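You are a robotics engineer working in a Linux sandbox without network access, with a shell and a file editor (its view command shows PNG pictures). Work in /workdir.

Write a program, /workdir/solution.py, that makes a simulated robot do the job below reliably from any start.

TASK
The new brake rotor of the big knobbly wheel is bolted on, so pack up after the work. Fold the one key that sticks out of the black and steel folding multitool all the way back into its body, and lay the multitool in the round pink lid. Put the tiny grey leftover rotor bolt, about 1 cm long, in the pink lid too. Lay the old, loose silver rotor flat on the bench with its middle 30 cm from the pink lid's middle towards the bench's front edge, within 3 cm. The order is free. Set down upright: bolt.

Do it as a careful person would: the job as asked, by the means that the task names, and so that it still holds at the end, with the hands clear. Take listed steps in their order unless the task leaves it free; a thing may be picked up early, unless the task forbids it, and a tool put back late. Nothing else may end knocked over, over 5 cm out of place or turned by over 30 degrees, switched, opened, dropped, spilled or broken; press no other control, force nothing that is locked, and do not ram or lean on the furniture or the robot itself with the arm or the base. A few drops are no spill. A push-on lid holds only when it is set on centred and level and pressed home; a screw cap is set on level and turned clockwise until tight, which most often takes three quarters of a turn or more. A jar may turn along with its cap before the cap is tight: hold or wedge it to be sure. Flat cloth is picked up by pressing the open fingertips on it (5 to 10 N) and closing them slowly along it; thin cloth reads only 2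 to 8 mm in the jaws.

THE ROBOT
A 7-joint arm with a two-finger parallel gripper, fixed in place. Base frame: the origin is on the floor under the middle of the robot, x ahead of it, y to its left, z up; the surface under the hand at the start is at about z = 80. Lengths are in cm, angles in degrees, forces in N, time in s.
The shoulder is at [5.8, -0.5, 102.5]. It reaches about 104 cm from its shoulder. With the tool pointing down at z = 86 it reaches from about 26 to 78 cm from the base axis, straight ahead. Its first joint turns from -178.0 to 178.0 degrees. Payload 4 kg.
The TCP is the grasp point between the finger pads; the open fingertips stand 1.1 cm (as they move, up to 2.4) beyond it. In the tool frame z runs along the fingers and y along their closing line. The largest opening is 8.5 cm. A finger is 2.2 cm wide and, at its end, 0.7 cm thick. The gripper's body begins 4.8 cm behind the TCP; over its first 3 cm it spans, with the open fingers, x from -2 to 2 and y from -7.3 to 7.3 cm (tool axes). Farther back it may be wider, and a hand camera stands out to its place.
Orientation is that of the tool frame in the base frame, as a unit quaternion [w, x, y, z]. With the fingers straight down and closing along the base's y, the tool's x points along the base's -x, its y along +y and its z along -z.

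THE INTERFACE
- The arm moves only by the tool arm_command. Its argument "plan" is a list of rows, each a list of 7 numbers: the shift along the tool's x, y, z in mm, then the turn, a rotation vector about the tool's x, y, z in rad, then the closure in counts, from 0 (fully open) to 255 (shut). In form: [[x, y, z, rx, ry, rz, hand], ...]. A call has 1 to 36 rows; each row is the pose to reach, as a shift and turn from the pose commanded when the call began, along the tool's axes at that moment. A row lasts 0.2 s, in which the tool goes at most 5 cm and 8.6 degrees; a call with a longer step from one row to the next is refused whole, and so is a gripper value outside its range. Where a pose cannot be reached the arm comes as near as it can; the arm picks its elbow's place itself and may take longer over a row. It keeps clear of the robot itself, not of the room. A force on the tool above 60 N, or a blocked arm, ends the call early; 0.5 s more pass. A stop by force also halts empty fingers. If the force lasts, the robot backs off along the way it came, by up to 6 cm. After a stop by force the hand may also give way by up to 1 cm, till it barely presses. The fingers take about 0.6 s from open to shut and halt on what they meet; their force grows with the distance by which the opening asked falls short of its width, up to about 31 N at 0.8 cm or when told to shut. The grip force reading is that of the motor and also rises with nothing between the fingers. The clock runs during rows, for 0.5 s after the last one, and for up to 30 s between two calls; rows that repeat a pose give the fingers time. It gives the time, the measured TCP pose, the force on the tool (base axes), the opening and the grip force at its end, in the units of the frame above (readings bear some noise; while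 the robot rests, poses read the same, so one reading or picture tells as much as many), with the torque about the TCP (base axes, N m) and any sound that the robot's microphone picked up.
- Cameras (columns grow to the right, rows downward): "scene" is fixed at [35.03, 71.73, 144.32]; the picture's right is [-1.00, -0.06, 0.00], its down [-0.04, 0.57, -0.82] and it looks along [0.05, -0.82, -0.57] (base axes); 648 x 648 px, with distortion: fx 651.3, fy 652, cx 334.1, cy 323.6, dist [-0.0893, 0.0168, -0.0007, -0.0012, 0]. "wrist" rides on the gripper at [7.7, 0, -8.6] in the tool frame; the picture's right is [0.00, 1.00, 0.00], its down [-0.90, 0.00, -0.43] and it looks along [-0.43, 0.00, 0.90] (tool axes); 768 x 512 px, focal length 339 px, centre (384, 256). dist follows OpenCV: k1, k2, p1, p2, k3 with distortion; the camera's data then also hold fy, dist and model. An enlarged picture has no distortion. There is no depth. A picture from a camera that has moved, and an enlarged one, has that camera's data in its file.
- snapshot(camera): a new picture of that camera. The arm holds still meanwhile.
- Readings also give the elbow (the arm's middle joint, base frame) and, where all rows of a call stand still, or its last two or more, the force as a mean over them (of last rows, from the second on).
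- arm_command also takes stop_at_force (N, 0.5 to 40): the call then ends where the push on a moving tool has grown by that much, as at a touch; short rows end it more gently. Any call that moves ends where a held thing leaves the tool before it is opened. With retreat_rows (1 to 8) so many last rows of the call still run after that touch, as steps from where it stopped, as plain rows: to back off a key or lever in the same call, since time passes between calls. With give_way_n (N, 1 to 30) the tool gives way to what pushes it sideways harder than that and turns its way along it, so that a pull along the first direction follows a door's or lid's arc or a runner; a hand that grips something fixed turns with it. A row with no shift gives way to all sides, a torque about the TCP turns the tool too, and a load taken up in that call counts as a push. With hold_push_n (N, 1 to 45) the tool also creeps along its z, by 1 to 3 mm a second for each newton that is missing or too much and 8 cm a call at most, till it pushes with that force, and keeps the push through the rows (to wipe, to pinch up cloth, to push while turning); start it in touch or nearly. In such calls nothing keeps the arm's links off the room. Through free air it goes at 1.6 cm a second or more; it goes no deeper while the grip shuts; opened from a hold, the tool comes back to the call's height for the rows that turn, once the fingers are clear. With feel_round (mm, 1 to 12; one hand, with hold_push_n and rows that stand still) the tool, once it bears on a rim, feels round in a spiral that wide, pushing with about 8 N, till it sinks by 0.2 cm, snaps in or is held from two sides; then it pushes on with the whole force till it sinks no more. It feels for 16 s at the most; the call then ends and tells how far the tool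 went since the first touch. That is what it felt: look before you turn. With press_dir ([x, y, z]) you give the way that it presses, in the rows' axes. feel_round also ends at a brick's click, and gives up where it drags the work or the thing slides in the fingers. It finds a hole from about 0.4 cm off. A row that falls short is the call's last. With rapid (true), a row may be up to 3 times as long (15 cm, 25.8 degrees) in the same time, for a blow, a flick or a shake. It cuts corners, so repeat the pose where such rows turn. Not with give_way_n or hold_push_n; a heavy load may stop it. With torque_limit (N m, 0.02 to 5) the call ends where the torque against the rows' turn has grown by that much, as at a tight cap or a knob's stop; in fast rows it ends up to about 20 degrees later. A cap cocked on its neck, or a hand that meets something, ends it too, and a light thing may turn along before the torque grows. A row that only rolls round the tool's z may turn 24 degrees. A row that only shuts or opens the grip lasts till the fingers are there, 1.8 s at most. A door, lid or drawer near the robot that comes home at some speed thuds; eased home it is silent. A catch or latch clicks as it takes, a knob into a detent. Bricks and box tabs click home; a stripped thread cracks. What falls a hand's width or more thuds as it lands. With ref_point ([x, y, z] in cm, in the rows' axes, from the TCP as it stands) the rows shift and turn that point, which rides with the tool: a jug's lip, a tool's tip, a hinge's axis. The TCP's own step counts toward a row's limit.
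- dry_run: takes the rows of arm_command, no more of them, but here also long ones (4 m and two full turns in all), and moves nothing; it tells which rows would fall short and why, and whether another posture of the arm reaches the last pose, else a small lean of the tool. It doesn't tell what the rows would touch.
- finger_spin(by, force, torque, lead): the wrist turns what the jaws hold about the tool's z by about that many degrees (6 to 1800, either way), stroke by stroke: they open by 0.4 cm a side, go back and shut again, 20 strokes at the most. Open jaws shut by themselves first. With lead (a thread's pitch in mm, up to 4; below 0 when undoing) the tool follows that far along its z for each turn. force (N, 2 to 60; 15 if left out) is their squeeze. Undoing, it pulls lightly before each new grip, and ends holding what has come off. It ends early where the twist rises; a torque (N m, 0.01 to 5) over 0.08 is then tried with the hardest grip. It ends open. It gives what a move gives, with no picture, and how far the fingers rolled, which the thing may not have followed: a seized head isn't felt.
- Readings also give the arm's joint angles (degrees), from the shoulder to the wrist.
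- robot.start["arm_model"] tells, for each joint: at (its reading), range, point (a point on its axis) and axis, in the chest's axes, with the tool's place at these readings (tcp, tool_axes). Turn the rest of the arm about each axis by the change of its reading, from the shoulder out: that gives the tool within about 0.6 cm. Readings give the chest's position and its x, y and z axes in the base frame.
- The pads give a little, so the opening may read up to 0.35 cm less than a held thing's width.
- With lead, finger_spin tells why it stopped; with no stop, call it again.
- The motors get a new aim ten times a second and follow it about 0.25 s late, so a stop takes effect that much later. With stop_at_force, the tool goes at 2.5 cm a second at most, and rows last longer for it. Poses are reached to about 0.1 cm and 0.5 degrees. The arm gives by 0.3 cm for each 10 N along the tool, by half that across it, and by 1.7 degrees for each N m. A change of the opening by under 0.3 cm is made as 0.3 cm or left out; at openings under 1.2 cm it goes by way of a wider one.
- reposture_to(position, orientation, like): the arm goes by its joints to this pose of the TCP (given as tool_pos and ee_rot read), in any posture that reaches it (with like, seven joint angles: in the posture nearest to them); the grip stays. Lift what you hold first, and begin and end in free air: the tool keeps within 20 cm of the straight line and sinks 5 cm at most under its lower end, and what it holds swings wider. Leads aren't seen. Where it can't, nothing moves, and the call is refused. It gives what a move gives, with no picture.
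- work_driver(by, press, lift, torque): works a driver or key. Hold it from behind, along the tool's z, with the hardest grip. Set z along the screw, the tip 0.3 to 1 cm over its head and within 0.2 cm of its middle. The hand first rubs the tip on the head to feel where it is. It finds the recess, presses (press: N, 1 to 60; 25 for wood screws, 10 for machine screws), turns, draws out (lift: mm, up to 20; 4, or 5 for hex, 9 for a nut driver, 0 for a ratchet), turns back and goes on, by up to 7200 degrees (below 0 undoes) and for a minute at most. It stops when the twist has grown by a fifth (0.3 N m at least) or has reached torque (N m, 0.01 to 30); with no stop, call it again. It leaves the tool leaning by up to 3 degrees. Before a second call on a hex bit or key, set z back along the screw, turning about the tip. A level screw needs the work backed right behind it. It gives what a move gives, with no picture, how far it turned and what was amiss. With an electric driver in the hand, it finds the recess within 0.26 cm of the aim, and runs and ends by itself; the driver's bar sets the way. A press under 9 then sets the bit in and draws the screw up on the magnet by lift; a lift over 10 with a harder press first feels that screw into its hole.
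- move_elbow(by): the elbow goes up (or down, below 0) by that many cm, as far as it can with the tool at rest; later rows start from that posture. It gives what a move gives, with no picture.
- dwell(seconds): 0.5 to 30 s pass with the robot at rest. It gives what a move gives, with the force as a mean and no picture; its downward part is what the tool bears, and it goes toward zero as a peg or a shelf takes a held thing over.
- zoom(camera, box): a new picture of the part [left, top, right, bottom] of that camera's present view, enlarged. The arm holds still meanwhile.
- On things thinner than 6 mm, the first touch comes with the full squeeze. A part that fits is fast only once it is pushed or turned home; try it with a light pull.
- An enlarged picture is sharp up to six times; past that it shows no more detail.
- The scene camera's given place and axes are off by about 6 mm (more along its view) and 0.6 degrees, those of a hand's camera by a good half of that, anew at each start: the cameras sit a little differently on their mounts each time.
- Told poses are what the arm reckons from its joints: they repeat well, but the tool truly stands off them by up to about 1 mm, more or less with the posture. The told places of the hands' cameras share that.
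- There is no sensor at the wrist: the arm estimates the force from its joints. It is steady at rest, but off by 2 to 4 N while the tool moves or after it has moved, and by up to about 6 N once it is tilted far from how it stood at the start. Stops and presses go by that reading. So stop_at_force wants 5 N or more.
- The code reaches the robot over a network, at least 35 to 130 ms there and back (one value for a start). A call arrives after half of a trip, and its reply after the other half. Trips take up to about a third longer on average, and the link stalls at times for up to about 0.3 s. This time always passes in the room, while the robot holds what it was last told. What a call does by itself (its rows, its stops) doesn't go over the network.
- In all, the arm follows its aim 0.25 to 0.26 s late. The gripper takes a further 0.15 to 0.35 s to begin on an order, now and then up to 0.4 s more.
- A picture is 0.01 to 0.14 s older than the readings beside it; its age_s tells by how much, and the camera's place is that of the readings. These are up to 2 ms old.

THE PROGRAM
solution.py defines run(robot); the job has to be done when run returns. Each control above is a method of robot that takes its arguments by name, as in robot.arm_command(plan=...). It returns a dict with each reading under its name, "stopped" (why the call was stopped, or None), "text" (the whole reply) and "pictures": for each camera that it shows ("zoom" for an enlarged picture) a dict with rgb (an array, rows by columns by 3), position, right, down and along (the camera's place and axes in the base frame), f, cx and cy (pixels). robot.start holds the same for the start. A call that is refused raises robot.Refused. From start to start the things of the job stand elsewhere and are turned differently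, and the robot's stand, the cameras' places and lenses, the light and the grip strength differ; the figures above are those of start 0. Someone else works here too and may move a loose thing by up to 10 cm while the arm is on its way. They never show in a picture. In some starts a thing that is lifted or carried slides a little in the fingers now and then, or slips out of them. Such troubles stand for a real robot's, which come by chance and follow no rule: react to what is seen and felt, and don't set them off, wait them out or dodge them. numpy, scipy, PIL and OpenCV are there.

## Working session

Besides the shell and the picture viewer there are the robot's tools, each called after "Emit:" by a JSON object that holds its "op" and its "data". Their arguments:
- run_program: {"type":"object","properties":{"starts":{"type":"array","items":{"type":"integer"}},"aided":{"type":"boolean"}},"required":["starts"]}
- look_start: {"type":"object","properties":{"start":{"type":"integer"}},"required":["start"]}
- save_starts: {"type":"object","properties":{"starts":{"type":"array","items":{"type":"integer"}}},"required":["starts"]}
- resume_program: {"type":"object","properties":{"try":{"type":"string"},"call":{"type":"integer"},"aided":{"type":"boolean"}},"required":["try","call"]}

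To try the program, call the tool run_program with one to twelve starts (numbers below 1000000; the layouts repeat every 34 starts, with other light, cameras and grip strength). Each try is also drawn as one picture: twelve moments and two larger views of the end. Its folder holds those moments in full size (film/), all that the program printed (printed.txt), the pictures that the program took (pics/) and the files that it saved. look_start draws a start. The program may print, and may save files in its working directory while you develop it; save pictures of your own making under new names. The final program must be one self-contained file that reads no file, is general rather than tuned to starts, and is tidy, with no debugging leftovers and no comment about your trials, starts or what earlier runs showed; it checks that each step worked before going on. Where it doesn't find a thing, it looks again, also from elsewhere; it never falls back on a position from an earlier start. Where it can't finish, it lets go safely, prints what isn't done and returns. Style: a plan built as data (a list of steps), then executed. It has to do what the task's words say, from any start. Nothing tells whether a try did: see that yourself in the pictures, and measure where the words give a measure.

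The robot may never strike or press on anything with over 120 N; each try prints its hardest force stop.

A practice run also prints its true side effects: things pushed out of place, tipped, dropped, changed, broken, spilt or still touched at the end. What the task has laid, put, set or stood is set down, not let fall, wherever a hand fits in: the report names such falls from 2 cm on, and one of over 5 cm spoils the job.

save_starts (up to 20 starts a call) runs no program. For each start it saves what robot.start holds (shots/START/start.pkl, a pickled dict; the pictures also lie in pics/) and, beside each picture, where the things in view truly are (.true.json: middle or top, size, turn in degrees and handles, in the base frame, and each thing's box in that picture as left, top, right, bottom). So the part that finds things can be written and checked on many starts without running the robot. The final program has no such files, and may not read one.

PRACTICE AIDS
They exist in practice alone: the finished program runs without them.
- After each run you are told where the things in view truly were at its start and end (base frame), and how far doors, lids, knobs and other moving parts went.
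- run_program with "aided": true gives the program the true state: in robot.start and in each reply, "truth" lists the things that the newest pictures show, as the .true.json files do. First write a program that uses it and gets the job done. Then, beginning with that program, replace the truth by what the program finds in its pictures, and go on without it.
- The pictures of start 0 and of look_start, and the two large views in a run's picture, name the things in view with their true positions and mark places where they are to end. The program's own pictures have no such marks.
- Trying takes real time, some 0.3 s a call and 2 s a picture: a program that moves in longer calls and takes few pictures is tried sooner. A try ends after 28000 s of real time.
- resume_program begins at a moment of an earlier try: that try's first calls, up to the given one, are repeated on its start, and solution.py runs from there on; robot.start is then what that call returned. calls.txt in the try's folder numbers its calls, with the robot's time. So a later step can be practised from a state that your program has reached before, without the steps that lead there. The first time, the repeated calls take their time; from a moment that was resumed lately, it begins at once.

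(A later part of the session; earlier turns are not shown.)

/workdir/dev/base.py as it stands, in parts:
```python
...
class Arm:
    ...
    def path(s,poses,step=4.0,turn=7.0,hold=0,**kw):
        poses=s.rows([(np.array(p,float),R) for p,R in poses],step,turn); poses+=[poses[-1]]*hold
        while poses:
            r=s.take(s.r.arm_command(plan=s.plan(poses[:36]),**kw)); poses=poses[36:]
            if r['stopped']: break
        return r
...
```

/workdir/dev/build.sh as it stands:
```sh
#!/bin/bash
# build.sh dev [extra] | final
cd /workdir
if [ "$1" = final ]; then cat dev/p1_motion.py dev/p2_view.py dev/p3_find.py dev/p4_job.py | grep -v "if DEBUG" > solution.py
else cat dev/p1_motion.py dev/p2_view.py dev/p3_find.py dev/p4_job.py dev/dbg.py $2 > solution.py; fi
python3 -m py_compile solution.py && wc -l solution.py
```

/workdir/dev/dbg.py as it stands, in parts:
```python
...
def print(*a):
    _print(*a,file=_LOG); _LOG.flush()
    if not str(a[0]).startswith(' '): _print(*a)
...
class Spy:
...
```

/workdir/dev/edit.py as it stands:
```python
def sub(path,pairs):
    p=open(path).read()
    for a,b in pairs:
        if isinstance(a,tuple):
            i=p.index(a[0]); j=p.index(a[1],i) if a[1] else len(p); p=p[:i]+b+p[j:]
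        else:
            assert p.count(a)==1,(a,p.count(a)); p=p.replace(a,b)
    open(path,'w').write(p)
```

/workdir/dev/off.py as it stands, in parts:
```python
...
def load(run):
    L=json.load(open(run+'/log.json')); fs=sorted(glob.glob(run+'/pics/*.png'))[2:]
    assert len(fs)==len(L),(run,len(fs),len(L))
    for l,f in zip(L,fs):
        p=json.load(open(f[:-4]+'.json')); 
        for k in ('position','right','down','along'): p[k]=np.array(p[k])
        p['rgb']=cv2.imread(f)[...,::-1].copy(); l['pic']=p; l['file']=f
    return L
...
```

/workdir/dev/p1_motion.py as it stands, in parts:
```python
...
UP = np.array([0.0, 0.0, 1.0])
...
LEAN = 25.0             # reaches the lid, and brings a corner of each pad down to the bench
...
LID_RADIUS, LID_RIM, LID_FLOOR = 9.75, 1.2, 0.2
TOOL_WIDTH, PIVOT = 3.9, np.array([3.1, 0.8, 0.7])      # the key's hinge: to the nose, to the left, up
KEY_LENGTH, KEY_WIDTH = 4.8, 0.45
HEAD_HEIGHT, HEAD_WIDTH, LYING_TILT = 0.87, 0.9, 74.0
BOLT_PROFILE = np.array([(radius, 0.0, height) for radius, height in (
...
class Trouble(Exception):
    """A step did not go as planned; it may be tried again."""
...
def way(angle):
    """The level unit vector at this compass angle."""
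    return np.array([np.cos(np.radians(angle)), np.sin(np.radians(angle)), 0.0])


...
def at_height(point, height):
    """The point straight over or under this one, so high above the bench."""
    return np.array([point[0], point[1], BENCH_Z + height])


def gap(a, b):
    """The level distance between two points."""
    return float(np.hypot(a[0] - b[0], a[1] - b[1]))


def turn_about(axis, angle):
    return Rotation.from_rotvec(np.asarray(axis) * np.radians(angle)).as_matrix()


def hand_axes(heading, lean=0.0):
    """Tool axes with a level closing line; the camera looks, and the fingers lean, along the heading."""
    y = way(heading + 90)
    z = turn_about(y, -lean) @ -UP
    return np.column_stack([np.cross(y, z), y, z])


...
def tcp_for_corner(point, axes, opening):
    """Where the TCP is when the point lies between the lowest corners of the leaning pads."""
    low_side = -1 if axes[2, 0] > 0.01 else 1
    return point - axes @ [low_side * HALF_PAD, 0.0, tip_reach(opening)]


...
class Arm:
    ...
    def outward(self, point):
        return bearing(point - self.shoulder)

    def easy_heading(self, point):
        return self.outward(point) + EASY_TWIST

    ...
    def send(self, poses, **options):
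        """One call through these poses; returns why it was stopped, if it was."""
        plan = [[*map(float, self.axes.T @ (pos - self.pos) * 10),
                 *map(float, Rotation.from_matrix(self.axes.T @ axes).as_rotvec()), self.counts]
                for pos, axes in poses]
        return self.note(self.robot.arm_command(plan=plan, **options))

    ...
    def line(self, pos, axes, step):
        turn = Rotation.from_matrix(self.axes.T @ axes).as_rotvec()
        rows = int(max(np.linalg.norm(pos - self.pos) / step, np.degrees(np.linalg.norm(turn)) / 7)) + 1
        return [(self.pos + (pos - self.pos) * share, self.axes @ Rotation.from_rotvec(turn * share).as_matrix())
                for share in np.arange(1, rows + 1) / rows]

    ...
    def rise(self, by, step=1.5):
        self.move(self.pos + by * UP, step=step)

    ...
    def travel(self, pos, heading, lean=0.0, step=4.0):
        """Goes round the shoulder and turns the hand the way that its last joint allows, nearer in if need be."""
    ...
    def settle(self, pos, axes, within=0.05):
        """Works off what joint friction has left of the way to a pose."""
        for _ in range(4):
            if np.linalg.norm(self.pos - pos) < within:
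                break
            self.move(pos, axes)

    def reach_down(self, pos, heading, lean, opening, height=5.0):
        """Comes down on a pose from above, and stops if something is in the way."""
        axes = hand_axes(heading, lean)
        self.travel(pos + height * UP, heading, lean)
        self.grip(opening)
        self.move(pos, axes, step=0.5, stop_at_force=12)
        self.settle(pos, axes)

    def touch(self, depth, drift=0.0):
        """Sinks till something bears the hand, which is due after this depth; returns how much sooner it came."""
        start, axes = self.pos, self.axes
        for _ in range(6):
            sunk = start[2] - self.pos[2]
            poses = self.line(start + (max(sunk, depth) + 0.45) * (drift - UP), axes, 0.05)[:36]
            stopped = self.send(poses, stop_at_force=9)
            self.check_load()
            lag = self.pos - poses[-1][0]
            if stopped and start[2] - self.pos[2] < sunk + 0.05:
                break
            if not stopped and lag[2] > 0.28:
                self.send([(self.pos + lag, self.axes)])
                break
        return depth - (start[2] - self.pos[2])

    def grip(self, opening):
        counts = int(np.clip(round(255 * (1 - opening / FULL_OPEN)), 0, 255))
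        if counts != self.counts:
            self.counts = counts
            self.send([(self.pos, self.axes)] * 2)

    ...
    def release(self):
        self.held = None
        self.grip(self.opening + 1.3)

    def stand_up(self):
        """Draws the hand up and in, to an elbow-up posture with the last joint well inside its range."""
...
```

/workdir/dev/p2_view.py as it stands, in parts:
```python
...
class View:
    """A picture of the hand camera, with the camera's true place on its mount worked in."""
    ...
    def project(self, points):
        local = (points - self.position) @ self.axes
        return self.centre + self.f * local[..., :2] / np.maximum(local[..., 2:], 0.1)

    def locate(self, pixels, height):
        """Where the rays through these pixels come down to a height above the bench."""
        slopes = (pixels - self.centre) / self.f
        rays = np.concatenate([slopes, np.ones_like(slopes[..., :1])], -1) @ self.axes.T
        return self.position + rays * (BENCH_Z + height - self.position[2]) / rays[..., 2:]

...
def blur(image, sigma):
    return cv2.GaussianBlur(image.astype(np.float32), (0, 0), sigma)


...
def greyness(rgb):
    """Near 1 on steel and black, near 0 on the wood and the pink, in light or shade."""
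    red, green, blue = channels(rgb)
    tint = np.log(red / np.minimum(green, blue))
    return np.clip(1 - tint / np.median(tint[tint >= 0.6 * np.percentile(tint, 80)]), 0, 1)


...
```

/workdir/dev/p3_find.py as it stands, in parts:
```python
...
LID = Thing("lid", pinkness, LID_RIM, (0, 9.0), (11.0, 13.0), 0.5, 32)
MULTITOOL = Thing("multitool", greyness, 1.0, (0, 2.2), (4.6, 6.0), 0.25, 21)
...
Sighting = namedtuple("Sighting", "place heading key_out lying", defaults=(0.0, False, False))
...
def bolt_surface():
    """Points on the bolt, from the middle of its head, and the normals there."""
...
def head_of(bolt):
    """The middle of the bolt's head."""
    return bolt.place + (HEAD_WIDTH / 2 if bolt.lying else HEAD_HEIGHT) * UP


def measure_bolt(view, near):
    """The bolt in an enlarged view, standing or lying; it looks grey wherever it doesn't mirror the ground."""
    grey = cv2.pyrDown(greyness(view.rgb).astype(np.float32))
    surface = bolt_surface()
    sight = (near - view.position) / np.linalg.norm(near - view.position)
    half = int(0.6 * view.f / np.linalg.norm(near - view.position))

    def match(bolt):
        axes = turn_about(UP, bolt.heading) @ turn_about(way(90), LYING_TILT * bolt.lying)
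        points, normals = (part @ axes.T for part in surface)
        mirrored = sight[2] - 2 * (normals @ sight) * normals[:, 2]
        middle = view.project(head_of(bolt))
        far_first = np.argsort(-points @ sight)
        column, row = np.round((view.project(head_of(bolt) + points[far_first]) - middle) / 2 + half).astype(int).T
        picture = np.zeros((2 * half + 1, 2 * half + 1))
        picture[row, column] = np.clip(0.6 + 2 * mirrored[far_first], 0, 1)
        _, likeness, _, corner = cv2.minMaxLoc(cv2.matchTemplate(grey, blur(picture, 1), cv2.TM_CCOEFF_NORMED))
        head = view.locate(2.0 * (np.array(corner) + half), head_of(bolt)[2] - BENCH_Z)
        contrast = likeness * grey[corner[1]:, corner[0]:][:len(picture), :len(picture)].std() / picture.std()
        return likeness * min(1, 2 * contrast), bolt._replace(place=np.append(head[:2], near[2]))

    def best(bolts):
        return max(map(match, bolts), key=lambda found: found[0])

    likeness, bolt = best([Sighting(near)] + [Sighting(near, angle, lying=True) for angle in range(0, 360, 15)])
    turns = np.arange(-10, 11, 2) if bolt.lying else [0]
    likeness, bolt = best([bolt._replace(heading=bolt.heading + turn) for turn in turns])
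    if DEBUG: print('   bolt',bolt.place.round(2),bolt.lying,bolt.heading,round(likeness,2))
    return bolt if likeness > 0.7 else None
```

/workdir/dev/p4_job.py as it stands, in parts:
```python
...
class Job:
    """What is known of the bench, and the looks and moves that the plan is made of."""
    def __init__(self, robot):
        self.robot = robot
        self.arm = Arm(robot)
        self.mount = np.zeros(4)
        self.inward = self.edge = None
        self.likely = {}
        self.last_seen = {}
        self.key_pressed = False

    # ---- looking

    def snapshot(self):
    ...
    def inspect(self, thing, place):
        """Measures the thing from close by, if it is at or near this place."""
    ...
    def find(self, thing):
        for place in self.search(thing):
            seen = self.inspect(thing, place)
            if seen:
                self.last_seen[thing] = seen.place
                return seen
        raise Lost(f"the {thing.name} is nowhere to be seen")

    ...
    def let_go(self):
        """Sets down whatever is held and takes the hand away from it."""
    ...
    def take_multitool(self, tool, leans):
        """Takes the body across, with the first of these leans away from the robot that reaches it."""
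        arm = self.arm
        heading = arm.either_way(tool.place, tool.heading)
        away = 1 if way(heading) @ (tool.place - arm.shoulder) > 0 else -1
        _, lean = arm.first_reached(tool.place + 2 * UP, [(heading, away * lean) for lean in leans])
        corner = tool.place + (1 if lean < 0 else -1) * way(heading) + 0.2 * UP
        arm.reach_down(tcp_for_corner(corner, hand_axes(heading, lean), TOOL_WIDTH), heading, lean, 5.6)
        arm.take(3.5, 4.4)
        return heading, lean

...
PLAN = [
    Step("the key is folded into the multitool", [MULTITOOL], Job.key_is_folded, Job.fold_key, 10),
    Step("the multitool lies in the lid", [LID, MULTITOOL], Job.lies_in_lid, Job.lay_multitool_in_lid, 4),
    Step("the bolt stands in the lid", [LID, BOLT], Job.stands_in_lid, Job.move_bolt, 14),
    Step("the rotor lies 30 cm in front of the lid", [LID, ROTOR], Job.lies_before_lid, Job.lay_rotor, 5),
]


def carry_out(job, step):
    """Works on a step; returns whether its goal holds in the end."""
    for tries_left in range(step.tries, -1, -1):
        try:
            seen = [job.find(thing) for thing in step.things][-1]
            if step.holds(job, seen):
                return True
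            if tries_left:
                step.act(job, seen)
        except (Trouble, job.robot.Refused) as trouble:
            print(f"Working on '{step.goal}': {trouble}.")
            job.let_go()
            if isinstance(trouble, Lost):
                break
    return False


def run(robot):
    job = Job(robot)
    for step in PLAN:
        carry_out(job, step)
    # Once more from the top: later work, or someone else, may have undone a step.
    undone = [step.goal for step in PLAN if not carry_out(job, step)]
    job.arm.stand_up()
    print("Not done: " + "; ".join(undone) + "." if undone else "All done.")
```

View /workdir/tmp/m.png

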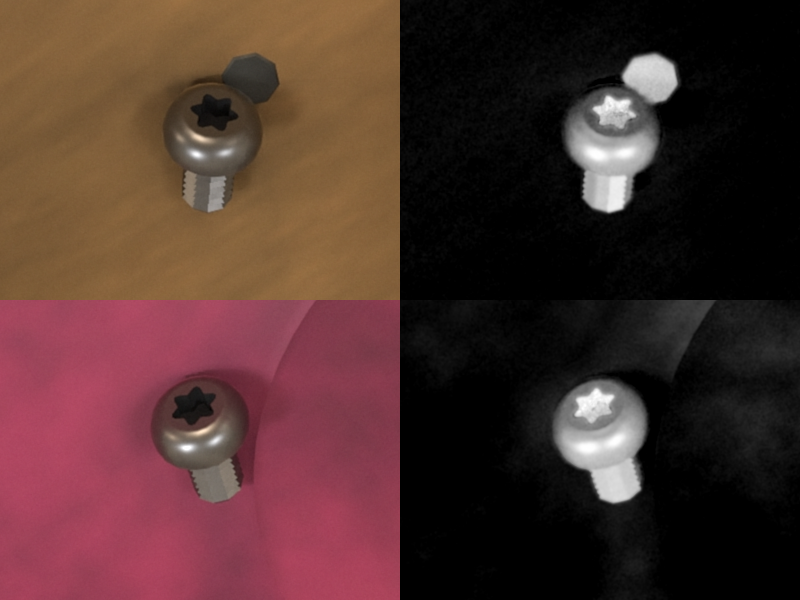

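```bash
cd /workdir; cat > tmp/l4.py <<'EOF'
import sys,time,pickle; sys.path.insert(0,'dev'); from off import *
DEBUG=False
for f in ('p1_motion','p2_view','p3_find'): exec(open(f'dev/{f}.py').read())
D=[]
for run in sorted(glob.glob('runs/01[89]*')+glob.glob('runs/02[0-6]*')):
    if not os.path.exists(run+'/log.json'): continue
    try: L=load(run)
    except Exception as e: print(run,'skip'); continue
    last=None
    for l in L:
        if l['kind']!='zoom' or 'mount' not in l: continue
        v=View(l['pic'],np.array(l['mount'])); T=l['truth'].get('spare bolt'); lid=l['truth']['pink lid']['top']
        near=v.locate(v.size/2,0.7); near=at_height(near,0.2 if gap(near,lid)<9 else 0)
        real=T is not None and gap(T['centre'],near)<1.3
        key=(T and tuple(T['centre']),real)
        if real and key==last: continue
        last=key
        D.append(dict(run=run,n=l['n'],pic=l['pic'],mount=l['mount'],near=near,T=T,real=real))
pickle.dump(D,open('tmp/zooms.pkl','wb')); print(len(D),sum(d['real'] for d in D),sum(d['real'] and d['T']['tilt']>30 for d in D), {d['run'] for d in D})
EOF
python3 tmp/l4.py
cat > tmp/l5.py <<'EOF'
import sys,time,pickle; sys.path.insert(0,'dev'); from off import *
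DEBUG=False
for f in ('p1_motion','p2_view','p3_find'): exec(open(f'dev/{f}.py').read())
D=pickle.load(open('tmp/zooms.pkl','rb')); S=bolt_surface(); acc={}
for d in D:
    if not d['real']: continue
    v=View(d['pic'],np.array(d['mount'])); b=measure_bolt(v,d['near'])
    if not b or b.lying!=(d['T']['tilt']>30) or gap(b.place-0.3*b.lying*way(b.heading),d['T']['centre'])>0.45: continue
    g=greyness(v.rgb); sight=(b.place-v.position)/np.linalg.norm(b.place-v.position)
    axes = turn_about(UP, b.heading) @ turn_about(way(90), LYING_TILT * b.lying)
    P,N=(p@axes.T for p in S); m=sight[2]-2*(N@sight)*N[:,2]; o=np.argsort(-P@sight)
    c,r=np.round(v.project(head_of(b)+P[o])/2).astype(int).T
    idx=np.full((256,384),-1); idx[r,c]=o; ok=cv2.erode((idx>=0).astype(np.uint8),np.ones((3,3)))>0
    g2=cv2.pyrDown(g.astype(np.float32))[ok]; i=idx[ok]; rad=np.hypot(*S[0][i,:2].T); z=S[0][i,2]
    part=np.where(z<-0.08,0,np.where((rad<0.2)&(z>0.2),2,1))
    for p in range(3):
        for k in range(10):
            s=(part==p)&(np.floor((m[i]+1)*5)==k)
            if s.sum()>5: acc.setdefault((p,k),[]).append(g2[s].mean())
for p in range(3): print(['shank','head','recess'][p],[('%.1f:%.2f(%d)'%(k/5-0.9,np.mean(acc[p,k]),len(acc[p,k]))) for k in range(10) if (p,k) in acc])
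EOF
python3 tmp/l5.py
```

```text
runs/019_start22 skip
64 54 30 {'runs/026_start11', 'runs/023_start11', 'runs/018_start8', 'runs/018_start0', 'runs/018_start22', 'runs/025_start11', 'runs/018_start5'}
shank ['-0.9:0.35(50)', '-0.7:0.09(26)', '-0.5:0.18(27)', '-0.3:0.30(27)', '-0.1:0.38(27)', '0.1:0.48(27)', '0.3:0.56(27)', '0.5:0.62(27)', '0.7:0.66(24)', '0.9:0.72(20)']
head ['-0.9:0.24(51)', '-0.7:0.15(24)', '-0.5:0.31(51)', '-0.3:0.39(51)', '-0.1:0.50(51)', '0.1:0.65(51)', '0.3:0.67(51)', '0.5:0.72(51)', '0.7:0.79(51)', '0.9:0.84(51)']
recess ['-0.7:0.43(9)', '-0.5:0.60(5)', '0.9:0.84(24)']
```

```bash
cd /workdir; cat > tmp/l6.py <<'EOF'
import sys,time,pickle; sys.path.insert(0,'dev'); from off import *
DEBUG=False
for f in ('p1_motion','p2_view','p3_find'): exec(open(f'dev/{f}.py').read())
D=pickle.load(open('tmp/zooms.pkl','rb')); surface=bolt_surface()
rec=(np.hypot(*surface[0][:,:2].T)<0.19)&(surface[0][:,2]>0)
def scores(d,shades):
    view=View(d['pic'],np.array(d['mount'])); near=d['near']
    grey = cv2.pyrDown(greyness(view.rgb).astype(np.float32))
    sight = (near - view.position) / np.linalg.norm(near - view.position)
    half = int(0.6 * view.f / np.linalg.norm(near - view.position))
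    out=[]
    for bolt in [Sighting(near)] + [Sighting(near, angle, lying=True) for angle in range(0, 360, 10)]:
        axes = turn_about(UP, bolt.heading) @ turn_about(way(90), LYING_TILT * bolt.lying)
        points, normals = (part @ axes.T for part in surface)
        mirrored = sight[2] - 2 * (normals @ sight) * normals[:, 2]
        middle = view.project(head_of(bolt)); far_first = np.argsort(-points @ sight)
        column, row = np.round((view.project(head_of(bolt) + points[far_first]) - middle) / 2 + half).astype(int).T
        o=[]
        for sh in shades:
            picture = np.zeros((2 * half + 1, 2 * half + 1)); picture[row, column] = sh(mirrored)[far_first]
            _, likeness, _, corner = cv2.minMaxLoc(cv2.matchTemplate(grey, blur(picture, 1), cv2.TM_CCOEFF_NORMED))
            contrast = likeness * grey[corner[1]:, corner[0]:][:len(picture), :len(picture)].std() / picture.std()
            o.append(likeness*min(1,2*contrast))
        out.append(o)
    return np.array(out)
shades=[lambda m:np.clip(0.6+2*m,0,1),lambda m:np.where(rec,1,np.clip(0.6+2*m,0,1)),lambda m:np.where(rec,1,np.clip(0.6+1*m,0,1)),lambda m:np.where(rec,1,np.clip(0.6+0.6*m,0,1)),lambda m:np.where(rec,1,np.clip(0.55+0.45*m,0,1))]
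R=[scores(d,shades) for d in D]
for k in range(len(shades)):
    st=[(r[0,k],r[0,k]-r[1:,k].max()) for d,r in zip(D,R) if d['real'] and d['T']['tilt']<30]
    ly=[(r[1:,k].max(),r[1:,k].max()-r[0,k]) for d,r in zip(D,R) if d['real'] and d['T']['tilt']>30]
    fa=[r[:,k].max() for d,r in zip(D,R) if not d['real']]
    print(k,'standing min',np.min(st,0),'med',np.median(st,0),'lying min',np.sort(ly,0)[:2].T.ravel(),'med',np.median(ly,0),'false',np.sort(fa)[-4:])
EOF
python3 tmp/l6.py
```

```text
0 standing min [0.847 0.085] med [0.884 0.111] lying min [ 0.731  0.79  -0.018 -0.001] med [0.919 0.197] false [0.484 0.485 0.498 0.596]
1 standing min [0.847 0.069] med [0.884 0.09 ] lying min [0.793 0.887 0.1   0.113] med [0.938 0.202] false [0.477 0.484 0.485 0.498]
2 standing min [0.854 0.051] med [0.893 0.073] lying min [0.812 0.893 0.116 0.12 ] med [0.95  0.198] false [0.491 0.492 0.496 0.507]
3 standing min [0.874 0.07 ] med [0.919 0.087] lying min [0.82  0.892 0.117 0.124] med [0.958 0.195] false [0.504 0.505 0.52  0.543]
4 standing min [0.886 0.09 ] med [0.934 0.107] lying min [0.815 0.891 0.103 0.106] med [0.955 0.185] false [0.516 0.523 0.528 0.596]
```

```bash
cd /workdir; python3 - <<'EOF'
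import sys; sys.path.insert(0,'dev')
from edit import sub
sub('dev/p3_find.py',[
('it looks grey wherever it doesn\'t mirror the ground."""','it looks the greyer, the less it mirrors the ground."""'),
("    surface = bolt_surface()\n","    surface = bolt_surface()\n    recess = (np.linalg.norm(surface[0][:, :2], axis=1) < RECESS_RADIUS) & (surface[0][:, 2] > 0)\n"),
("np.clip(0.6 + 2 * mirrored[far_first], 0, 1)","np.where(recess, 1, 0.55 + 0.45 * mirrored)[far_first]"),
])
sub('dev/p1_motion.py',[("HEAD_HEIGHT, HEAD_WIDTH, LYING_TILT = 0.87, 0.9, 74.0","HEAD_HEIGHT, HEAD_WIDTH, RECESS_RADIUS, LYING_TILT = 0.87, 0.9, 0.19, 74.0")])
EOF
cat > tmp/l7.py <<'EOF'
import sys,time,pickle; sys.path.insert(0,'dev'); from off import *
DEBUG=False
for f in ('p1_motion','p2_view','p3_find'): exec(open(f'dev/{f}.py').read())
D=pickle.load(open('tmp/zooms.pkl','rb')); E={}
for d in D:
    v=View(d['pic'],np.array(d['mount'])); b=measure_bolt(v,d['near'])
    if not d['real']: assert b is None; continue
    assert b.lying==(d['T']['tilt']>30)
    e=b.place-0.3*b.lying*way(b.heading)-d['T']['centre']; r=v.axes[:,0]; f=np.cross(r,UP)
    E.setdefault((d['run'][5:],b.lying),[]).append((e@r,e@f))
for k,e in sorted(E.items()): print(k,len(e),np.mean(e,0),np.std(e,0))
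EOF
python3 tmp/l7.py; dev/build.sh dev
```

```text
('018_start0', False) 1 [-0.124 -0.054] [0. 0.]
('018_start0', True) 1 [-0.079 -0.08 ] [0. 0.]
('018_start22', False) 1 [0.033 0.15 ] [0. 0.]
('018_start22', True) 1 [0.005 0.101] [0. 0.]
('018_start5', False) 1 [-0.01  -0.086] [0. 0.]
('018_start5', True) 1 [-0.01  -0.034] [0. 0.]
('018_start8', False) 2 [-0.063  0.019] [0.04  0.006]
('023_start11', False) 5 [-0.107 -0.179] [0.037 0.05 ]
('023_start11', True) 13 [-0.127 -0.225] [0.039 0.057]
('025_start11', False) 2 [-0.141 -0.135] [0.017 0.042]
('025_start11', True) 1 [-0.143 -0.154] [0. 0.]
('026_start11', False) 12 [-0.144 -0.137] [0.025 0.034]
('026_start11', True) 13 [-0.138 -0.157] [0.042 0.039]
966 solution.py
```

Emit:
{"op": "run_program", "data": {"starts": [0,5,22,29,31,2], "aided": true}}

```text
start 0: the program ran to its end; ended at 290 s after 169 calls; force stops 0; side effects: none; picture: runs/027_start0/film.png
truly, at the start (base frame, cm): star key middle [38.6, 1.9, 81.4], turned to 152.0 degrees (shut 0.0, open 180.0); folding multitool middle [35.7, -1.5, 80.7], turned 39.0 degrees; pink lid top [76.6, -32.8, 80.2], turned -90.0 degrees; slotted brake rotor middle [65.0, 15.0, 80.1], turned -90.0 degrees; front bench boards top [45.0, 0.0, 80.0], turned -90.0 degrees; three millimetre key middle [38.0, -1.3, 80.7], turned to -0.0 degrees (shut 0.0, open 180.0); cross-head key middle [37.2, -0.6, 80.7], turned to -0.0 degrees (shut 0.0, open 180.0); five millimetre key middle [34.6, -2.1, 80.7], turned to -0.0 degrees (shut 0.0, open 180.0); four millimetre key middle [35.0, -3.1, 80.7], turned to -0.0 degrees (shut 0.0, open 180.0); mountain bike wheel middle [91.3, -0.1, 116.5], turned -88.0 degrees
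truly, at the end (base frame, cm): star key middle [76.4, -30.6, 80.9], turned to -0.0 degrees (shut 0.0, open 180.0); folding multitool middle [78.2, -31.0, 80.9], turned 142.0 degrees; pink lid top [76.6, -32.8, 80.2], turned -90.0 degrees; spare bolt middle [74.3, -35.5, 80.7], turned 43.0 degrees; slotted brake rotor middle [46.5, -32.7, 80.1], turned -86.0 degrees; front bench boards top [45.0, 0.0, 80.0], turned -90.0 degrees
truly, parts that move: star key turns from 0 (shut) to 180 (open) degrees: 152 at the start, -0 to 152.1 on the way, -0 at the end; three millimetre key turns from 0 (shut) to 180 (open) degrees: -0 at the start, -0 to -0 on the way, -0 at the end; cross-head key turns from 0 (shut) to 180 (open) degrees: -0 at the start, -0 to -0 on the way, -0 at the end; five millimetre key turns from 0 (shut) to 180 (open) degrees: -0 at the start, -0 to -0 on the way, -0 at the end; four millimetre key turns from 0 (shut) to 180 (open) degrees: -0 at the start, -0 to -0 on the way, -0 at the end; thinnest hex key turns from 0 (shut) to 180 (open) degrees: -0 at the start, -0 to -0 on the way, -0 at the end; pliers handle turns from 0 (shut) to 32 (open) degrees: 0 at the start, 0 to 0 on the way, 0 at the end; inner race turns from 0 (shut) to 360 (open) degrees: 0 at the start, 0 to 0 on the way, 0 at the end
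All done.
time 290 calls 169

start 5: the program ran to its end; ended at 332 s after 198 calls; force stops 0; side effects: none; picture: runs/027_start5/film.png
truly, at the start (base frame, cm): star key middle [49.1, 15.3, 81.4], turned to 152.0 degrees (shut 0.0, open 180.0); folding multitool middle [44.7, 16.3, 80.7], turned -23.0 degrees; pink lid top [73.8, 34.5, 80.2], turned -45.0 degrees; spare bolt middle [52.7, 12.7, 80.5], turned -150.0 degrees; slotted brake rotor middle [31.8, 60.1, 80.1], turned -45.0 degrees; front bench boards top [28.3, 35.4, 80.0], turned -45.0 degrees; thinnest hex key middle [43.2, 18.4, 80.7], turned to -0.0 degrees (shut 0.0, open 180.0); five millimetre key middle [43.6, 17.0, 80.7], turned to -0.0 degrees (shut 0.0, open 180.0); four millimetre key middle [42.9, 16.1, 80.7], turned to -0.0 degrees (shut 0.0, open 180.0)
truly, at the end (base frame, cm): star key middle [71.9, 36.1, 80.9], turned to -0.0 degrees (shut 0.0, open 180.0); folding multitool middle [73.3, 37.3, 80.9], turned -166.0 degrees; pink lid top [73.7, 34.4, 80.2], turned -45.0 degrees; spare bolt middle [74.5, 31.1, 80.7], turned -141.0 degrees; slotted brake rotor middle [52.5, 13.2, 80.1], turned -23.0 degrees; front bench boards top [28.3, 35.4, 80.0], turned -45.0 degrees
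truly, parts that move: star key turns from 0 (shut) to 180 (open) degrees: 152 at the start, -0 to 152.1 on the way, -0 at the end; thinnest hex key turns from 0 (shut) to 180 (open) degrees: -0 at the start, -0 to -0 on the way, -0 at the end; five millimetre key turns from 0 (shut) to 180 (open) degrees: -0 at the start, -0 to -0 on the way, -0 at the end; four millimetre key turns from 0 (shut) to 180 (open) degrees: -0 at the start, -0 to -0 on the way, -0 at the end; mountain bike axle turns from 0 (shut) to 360 (open) degrees: -0 at the start, -0 to -0 on the way, -0 at the end; cross-head key turns from 0 (shut) to 180 (open) degrees: -0 at the start, -0 to -0 on the way, -0 at the end; three millimetre key turns from 0 (shut) to 180 (open) degrees: -0 at the start, -0 to -0 on the way, -0 at the end; pliers handle turns from 0 (shut) to 32 (open) degrees: 0 at the start, 0 to 0 on the way, 0 at the end
Working on 'the multitool lies in the lid': it slipped out of the fingers.
All done.
time 332 calls 198

start 22: the program ran to its end; ended at 394 s after 224 calls; force stops 0; side effects: none; picture: runs/027_start22/film.png
truly, at the start (base frame, cm): star key middle [26.9, 24.6, 81.4], turned to 152.0 degrees (shut 0.0, open 180.0); folding multitool middle [26.2, 20.2, 80.7], turned 70.0 degrees; pink lid top [70.3, 38.1, 80.2], turned -45.0 degrees; spare bolt middle [40.4, 14.2, 80.5], turned -92.0 degrees; slotted brake rotor middle [28.3, 63.7, 80.1], turned -45.0 degrees; front bench boards top [24.7, 38.9, 80.0], turned -45.0 degrees; cross-head key middle [27.1, 21.7, 80.7], turned to -0.0 degrees (shut 0.0, open 180.0); three millimetre key middle [28.1, 21.5, 80.7], turned to -0.0 degrees (shut 0.0, open 180.0); five millimetre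 key middle [25.5, 19.1, 80.7], turned to -0.0 degrees (shut 0.0, open 180.0); thinnest hex key middle [24.2, 18.6, 80.7], turned to -0.0 degrees (shut 0.0, open 180.0); four millimetre key middle [26.5, 18.4, 80.7], turned to -0.0 degrees (shut 0.0, open 180.0)
truly, at the end (base frame, cm): star key middle [68.6, 39.3, 80.9], turned to 0.3 degrees (shut 0.0, open 180.0); folding multitool middle [69.9, 40.5, 80.9], turned -162.0 degrees; pink lid top [70.2, 38.0, 80.2], turned -45.0 degrees; spare bolt middle [71.4, 34.7, 80.7], turned 33.0 degrees; slotted brake rotor middle [49.1, 17.2, 80.1], turned -41.0 degrees; front bench boards top [24.7, 38.9, 80.0], turned -45.0 degrees; cross-head key middle [68.1, 40.2, 80.9], turned to -0.0 degrees (shut 0.0, open 180.0); three millimetre key middle [67.6, 41.2, 80.9], turned to -0.0 degrees (shut 0.0, open 180.0)
truly, parts that move: star key turns from 0 (shut) to 180 (open) degrees: 152 at the start, 0.3 to 152.1 on the way, 0.3 at the end; cross-head key turns from 0 (shut) to 180 (open) degrees: -0 at the start, -0 to -0 on the way, -0 at the end; three millimetre key turns from 0 (shut) to 180 (open) degrees: -0 at the start, -0 to -0 on the way, -0 at the end; five millimetre key turns from 0 (shut) to 180 (open) degrees: -0 at the start, -0 to -0 on the way, -0 at the end; thinnest hex key turns from 0 (shut) to 180 (open) degrees: -0 at the start, -0 to -0 on the way, -0 at the end; four millimetre key turns from 0 (shut) to 180 (open) degrees: -0 at the start, -0 to -0 on the way, -0 at the end; pliers handle turns from 0 (shut) to 32 (open) degrees: 0 at the start, 0 to 0 on the way, 0 at the end
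Working on 'the key is folded into the multitool': it slipped out of the fingers.
Working on 'the bolt stands in the lid': it slipped out of the fingers.
All done.
time 394 calls 224

start 29: the program ran to its end; ended at 280 s after 161 calls; force stops 0; side effects: none; picture: runs/027_start29/film.png
truly, at the start (base frame, cm): star key middle [33.0, 14.6, 81.4], turned to 152.0 degrees (shut 0.0, open 180.0); folding multitool middle [30.3, 18.2, 80.7], turned -64.0 degrees; pink lid top [77.4, 31.0, 80.2], turned -45.0 degrees; spare bolt middle [66.4, 8.4, 80.5], turned -13.0 degrees; slotted brake rotor middle [35.4, 56.6, 80.1], turned -45.0 degrees; front bench boards top [31.8, 31.8, 80.0], turned -45.0 degrees; cross-head key middle [30.9, 16.5, 80.7], turned to -0.0 degrees (shut 0.0, open 180.0); three millimetre key middle [30.0, 15.9, 80.7], turned to -0.0 degrees (shut 0.0, open 180.0); five millimetre key middle [30.0, 19.4, 80.7], turned to -0.0 degrees (shut 0.0, open 180.0); thinnest hex key middle [30.6, 20.7, 80.7], turned to -0.0 degrees (shut 0.0, open 180.0); four millimetre key middle [28.9, 19.2, 80.7], turned to -0.0 degrees (shut 0.0, open 180.0)
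truly, at the end (base frame, cm): star key middle [75.6, 32.3, 80.9], turned to -0.0 degrees (shut 0.0, open 180.0); folding multitool middle [77.1, 33.4, 80.9], turned -170.0 degrees; pink lid top [77.2, 30.7, 80.2], turned -45.0 degrees; spare bolt middle [77.8, 27.1, 80.7], turned 0.0 degrees; slotted brake rotor middle [55.9, 9.6, 80.1], turned -42.0 degrees; front bench boards top [31.8, 31.8, 80.0], turned -45.0 degrees
truly, parts that move: star key turns from 0 (shut) to 180 (open) degrees: 152 at the start, -0 to 152.1 on the way, -0 at the end; cross-head key turns from 0 (shut) to 180 (open) degrees: -0 at the start, -0 to -0 on the way, -0 at the end; three millimetre key turns from 0 (shut) to 180 (open) degrees: -0 at the start, -0 to -0 on the way, -0 at the end; five millimetre key turns from 0 (shut) to 180 (open) degrees: -0 at the start, -0 to -0 on the way, -0 at the end; thinnest hex key turns from 0 (shut) to 180 (open) degrees: -0 at the start, -0 to -0 on the way, -0 at the end; four millimetre key turns from 0 (shut) to 180 (open) degrees: -0 at the start, -0 to -0 on the way, -0 at the end; pliers handle turns from 0 (shut) to 32 (open) degrees: 0 at the start, 0 to 0 on the way, 0 at the end; inner race turns from 0 (shut) to 360 (open) degrees: 0 at the start, 0 to 0 on the way, 0 at the end
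All done.
time 280 calls 161

start 31: the program ran to its end; ended at 296 s after 164 calls; force stops 0; side effects: none; picture: runs/027_start31/film.png
truly, at the start (base frame, cm): star key middle [28.5, 15.2, 81.4], turned to 152.0 degrees (shut 0.0, open 180.0); folding multitool middle [28.7, 19.7, 80.7], turned -103.0 degrees; pink lid top [73.8, 34.5, 80.2], turned -45.0 degrees; spare bolt middle [51.7, 1.9, 80.5], turned 109.0 degrees; slotted brake rotor middle [31.8, 60.1, 80.1], turned -45.0 degrees; front bench boards top [28.3, 35.4, 80.0], turned -45.0 degrees; five millimetre key middle [29.3, 20.8, 80.7], turned to -0.0 degrees (shut 0.0, open 180.0); cross-head key middle [28.0, 18.0, 80.7], turned to -0.0 degrees (shut 0.0, open 180.0); four millimetre key middle [28.3, 21.4, 80.7], turned to -0.0 degrees (shut 0.0, open 180.0); three millimetre key middle [26.9, 18.1, 80.7], turned to -0.0 degrees (shut 0.0, open 180.0); pink tub lid middle [73.8, 34.5, 80.6], turned -45.0 degrees; pink rag middle [85.9, 5.5, 81.4], its own corners [[75.5, 16.2, 80.3], [91.5, -3.0, 80.3], [94.7, -6.0, 80.6], [89.3, 18.2, 80.5]], 38% lying open
truly, at the end (base frame, cm): star key middle [71.8, 35.8, 80.9], turned to -0.0 degrees (shut 0.0, open 180.0); folding multitool middle [73.2, 37.0, 80.9], turned -166.0 degrees; pink lid top [73.8, 34.5, 80.2], turned -45.0 degrees; spare bolt middle [74.6, 31.1, 80.7], turned 130.0 degrees; slotted brake rotor middle [52.5, 13.3, 80.1], turned -41.0 degrees; front bench boards top [28.3, 35.4, 80.0], turned -45.0 degrees
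truly, parts that move: star key turns from 0 (shut) to 180 (open) degrees: 152 at the start, -0 to 152.1 on the way, -0 at the end; five millimetre key turns from 0 (shut) to 180 (open) degrees: -0 at the start, -0 to -0 on the way, -0 at the end; cross-head key turns from 0 (shut) to 180 (open) degrees: -0 at the start, -0 to -0 on the way, -0 at the end; four millimetre key turns from 0 (shut) to 180 (open) degrees: -0 at the start, -0 to -0 on the way, -0 at the end; three millimetre key turns from 0 (shut) to 180 (open) degrees: -0 at the start, -0 to -0 on the way, -0 at the end; thinnest hex key turns from 0 (shut) to 180 (open) degrees: -0 at the start, -0 to -0 on the way, -0 at the end; mountain bike axle turns from 0 (shut) to 360 (open) degrees: -0 at the start, -0 to -0 on the way, -0 at the end; pliers handle turns from 0 (shut) to 32 (open) degrees: 0 at the start, 0 to 0 on the way, 0 at the end
All done.
time 296 calls 164

start 2: the program ran to its end; ended at 285 s after 169 calls; force stops 0; side effects: none; picture: runs/027_start2/film.png
truly, at the start (base frame, cm): star key middle [40.1, 40.4, 81.4], turned to 152.0 degrees (shut 0.0, open 180.0); folding multitool middle [38.0, 44.4, 80.7], turned -71.0 degrees; pink lid top [77.3, 38.1, 80.2], turned -45.0 degrees; spare bolt middle [51.8, 13.4, 80.5], turned -115.0 degrees; slotted brake rotor middle [35.3, 63.7, 80.1], turned -45.0 degrees; front bench boards top [31.8, 38.9, 80.0], turned -45.0 degrees; three millimetre key middle [37.3, 42.1, 80.7], turned to -0.0 degrees (shut 0.0, open 180.0); cross-head key middle [38.3, 42.6, 80.7], turned to -0.0 degrees (shut 0.0, open 180.0); four millimetre key middle [36.7, 45.6, 80.7], turned to -0.0 degrees (shut 0.0, open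 180.0); five millimetre key middle [37.8, 45.6, 80.7], turned to -0.0 degrees (shut 0.0, open 180.0); thinnest hex key middle [38.5, 46.8, 80.7], turned to -0.0 degrees (shut 0.0, open 180.0)
truly, at the end (base frame, cm): star key middle [75.3, 39.3, 80.9], turned to -0.0 degrees (shut 0.0, open 180.0); folding multitool middle [76.6, 40.5, 80.9], turned -165.0 degrees; pink lid top [77.3, 38.0, 80.2], turned -45.0 degrees; spare bolt middle [78.1, 34.5, 80.7], turned -106.0 degrees; slotted brake rotor middle [56.1, 16.7, 80.1], turned -41.0 degrees; front bench boards top [31.8, 38.9, 80.0], turned -45.0 degrees
truly, parts that move: star key turns from 0 (shut) to 180 (open) degrees: 152 at the start, -0 to 152.2 on the way, -0 at the end; three millimetre key turns from 0 (shut) to 180 (open) degrees: -0 at the start, -0 to -0 on the way, -0 at the end; cross-head key turns from 0 (shut) to 180 (open) degrees: -0 at the start, -0 to -0 on the way, -0 at the end; four millimetre key turns from 0 (shut) to 180 (open) degrees: -0 at the start, -0 to -0 on the way, -0 at the end; five millimetre key turns from 0 (shut) to 180 (open) degrees: -0 at the start, -0 to -0 on the way, -0 at the end; thinnest hex key turns from 0 (shut) to 180 (open) degrees: -0 at the start, -0 to -0 on the way, -0 at the end; mountain bike axle turns from 0 (shut) to 360 (open) degrees: -0 at the start, -0 to -0 on the way, -0 at the end; pliers handle turns from 0 (shut) to 32 (open) degrees: 0 at the start, 0 to 0 on the way, 0 at the end
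All done.
time 285 calls 169
```

View /workdir/runs/027_start22/film.png

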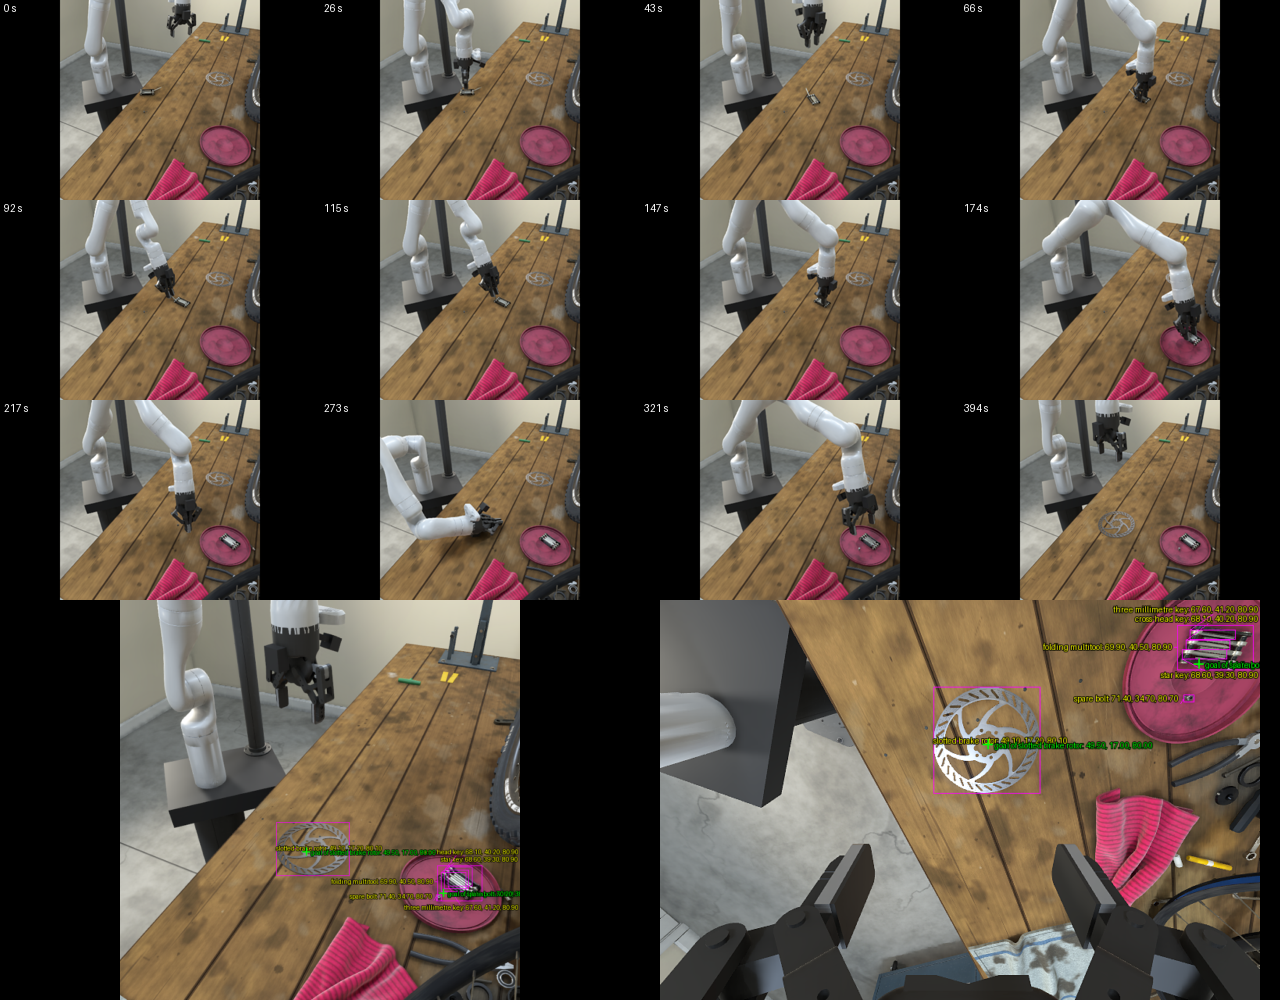

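```bash
cd /workdir; cat > dev/s.sh <<'EOF'
#!/bin/bash
# very short log
for d in "$@"; do echo "== $d"; grep -v "^      #\|^   \|inspect.* lid \|> carry" $d/dbg.txt | sed -E 's/inspect #[0-9]+ (\w+) .*err (\[[^]]*\]) lat [^ ]+ tilt (\w+)/\1\2t\3/; s/ #[0-9]+//; s/ gf [0-9]+//; s/> //' | paste -sd';' | sed 's/  */ /g'; done
EOF
chmod +x dev/s.sh; dev/s.sh runs/027_start{5,22}
```

```text
== runs/027_start5
 look_round; mount [ 0.37 0.09 0.39 -0.22] inward 45.2 edge 28.2; multitool[-0.05 0.02]t0 dyaw 0.6 key 152.0; take_multitool; took 3.88; touch 0.01; multitool[0.03 0.01]t0 dyaw 0.7 key 152.0; swing_key; took 0.44; multitool[-0.01 0. ]t0 dyaw -0.2 key 104.8; swing_key; took 0.44; multitool[-0.03 -0.02]t0 dyaw 0.4 key 58.4; press_key; touch -0.02; multitool[-0.05 0.04]t0 dyaw 0.0 key -0.0; multitool[-0.08 -0.02]t0 dyaw -0.3 key -0.0; take_multitool; took 3.88;Working on 'the multitool lies in the lid': it slipped out of the fingers.; let_go; multitool[-0. 0.09]t0 dyaw 0.5 key -0.0; take_multitool; took 3.88; touch 0.38; multitool[-0.07 0.02]t0 dyaw -0.3 key -0.0; bolt[-0.03 0. ]t0; stand_bolt_in_lid; took 0.91; touch -0.02; bolt[-0.06 -0.03]t0; rotor[-0.07 0.01]t0; touch -0.03; rotor[-0.02 0.01]t0; touch 0.05; rotor[-0.08 0.01]t0; multitool[-0.11 0.05]t0 dyaw -0.2 key -0.0; multitool[-0.19 0.03]t0 dyaw -0.0 key -0.0; bolt[-0.08 -0.03]t0; rotor[-0.09 -0. ]t0;All done.;time 332 calls 198
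== runs/027_start22
 look_round; mount [-0.14 -0.04 -0.31 0.06] inward 44.9 edge 28.0; multitool[0.11 0.04]t0 dyaw 0.3 key 152.0; take_multitool; took 3.88;Working on 'the key is folded into the multitool': it slipped out of the fingers.; let_go; multitool[0.05 0.15]t0 dyaw -0.3 key 152.0; take_multitool; took 3.88; touch 0.01; multitool[0.12 0.16]t0 dyaw 0.0 key 152.0; swing_key; took 0.45; multitool[0.04 0.1 ]t0 dyaw -0.3 key 103.6; swing_key; took 0.45; multitool[0.05 0.12]t0 dyaw -0.4 key 56.0; press_key; touch 0.13; multitool[0.07 0.09]t0 dyaw -0.0 key 0.3; multitool[-0.01 0.08]t0 dyaw 0.4 key 0.3; take_multitool; took 3.88; touch -0.03; multitool[0.12 0.09]t0 dyaw -0.8 key 0.3; bolt[0.13 0.07]t0; stand_bolt_in_lid; took 0.93;Working on 'the bolt stands in the lid': it slipped out of the fingers.; let_go; bolt[0.2 0.01]t74; stand_bolt_up; touch 0.08; took 0.93; touch 0.21; bolt[0.14 0.08]t0; stand_bolt_in_lid; took 0.88; touch 0.01; bolt[0.15 0.06]t0; rotor[0.01 0.04]t0; touch 0.04; rotor[ 0.12 -0.02]t0; multitool[0.33 0.16]t0 dyaw -0.5 key 0.3; multitool[0.25 0.16]t0 dyaw -0.6 key 0.3; bolt[0.15 0.02]t0; rotor[ 0.14 -0.01]t0;All done.;time 394 calls 224
```

```bash
cd /workdir; python3 - <<'EOF'
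import sys; sys.path.insert(0,'dev')
from edit import sub
sub('dev/p1_motion.py',[
(("    def reach_down(","    def touch("),
'''    def reach_down(self, pos, heading, lean, opening, height=5.0, slack=0.0):
        """Comes down on a pose from above; something in the way may stop the hand early by up to the slack."""
        axes = hand_axes(heading, lean)
        self.travel(pos + height * UP, heading, lean)
        self.grip(opening)
        if not self.send(self.line(pos, axes, 0.4), stop_at_force=12) or self.pos[2] - pos[2] < 0.3:
            self.settle(pos, axes)
        elif self.pos[2] - pos[2] < slack:
            self.rise(0.1)
        else:
            raise Trouble("something is in the way of the fingers")

'''),
])
sub('dev/p4_job.py',[
("        arm.reach_down(tcp_for_corner(corner, hand_axes(heading, lean), TOOL_WIDTH), heading, lean, 5.6)\n",
 "        pos = tcp_for_corner(corner, hand_axes(heading, lean), TOOL_WIDTH)\n        arm.reach_down(pos, heading, lean, 5.6, slack=2 * LID_RIM)\n"),
("        self.key_pressed = False\n\n    # ---- looking","        self.key_pressed = False\n        self.acts = 0\n\n    # ---- looking"),
("            if tries_left:\n","            if tries_left:\n                job.acts += 1\n"),
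(("def run(robot):",None),
'''def run(robot):
    """Goes through the plan until a whole round finds nothing to do, as later work or someone else may undo a step."""
    job = Job(robot)
    for _ in range(ROUNDS):
        job.acts = 0
        undone = [step.goal for step in PLAN if not carry_out(job, step)]
        if not job.acts:
            break
    job.arm.stand_up()
    print("Not done: " + "; ".join(undone) + "." if undone else "All done.")
'''),
("Job.lay_rotor, 5),\n]\n","Job.lay_rotor, 5),\n]\nROUNDS = 4\n"),
])
EOF
cat > dev/x7.py <<'EOF'

def run(robot):
    robot=Spy(robot); job=Job(robot); arm=job.arm
    carry_out(job,PLAN[0]); job.find(LID)
    for d,turn in ((2.8,0),(1.3,5),(0,-5),(-1.3,0),(-2.8,0),(1,-60),(-1.0,-80),(3.5,-90)):
        print(' X drop',d,turn)
        try:
            lid=job.find(LID).place; tool=job.find(MULTITOOL)
            h,lean=job.take_multitool(tool,[LEAN]); inh=arm.axes.T@(tool.place-arm.pos)
            goal=lid-(9.6+d)*way(arm.outward(lid)); h=arm.easy_heading(goal)-180*(lean<0)+turn; pos=goal-hand_axes(h,lean)@inh+2.4*UP
            arm.rise(2.4); arm.travel(pos,h,lean,step=1.2); arm.release(); arm.rise(6); job.last_seen[MULTITOOL]=goal
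        except Trouble as e: print(' X setup trouble',e); job.let_go()
        ok=carry_out(job,PLAN[1]); print(' X result',ok,robot.T['pink lid']['top'])
        if not ok: break
EOF
dev/build.sh dev dev/x7.py
```

```text
990 solution.py
```

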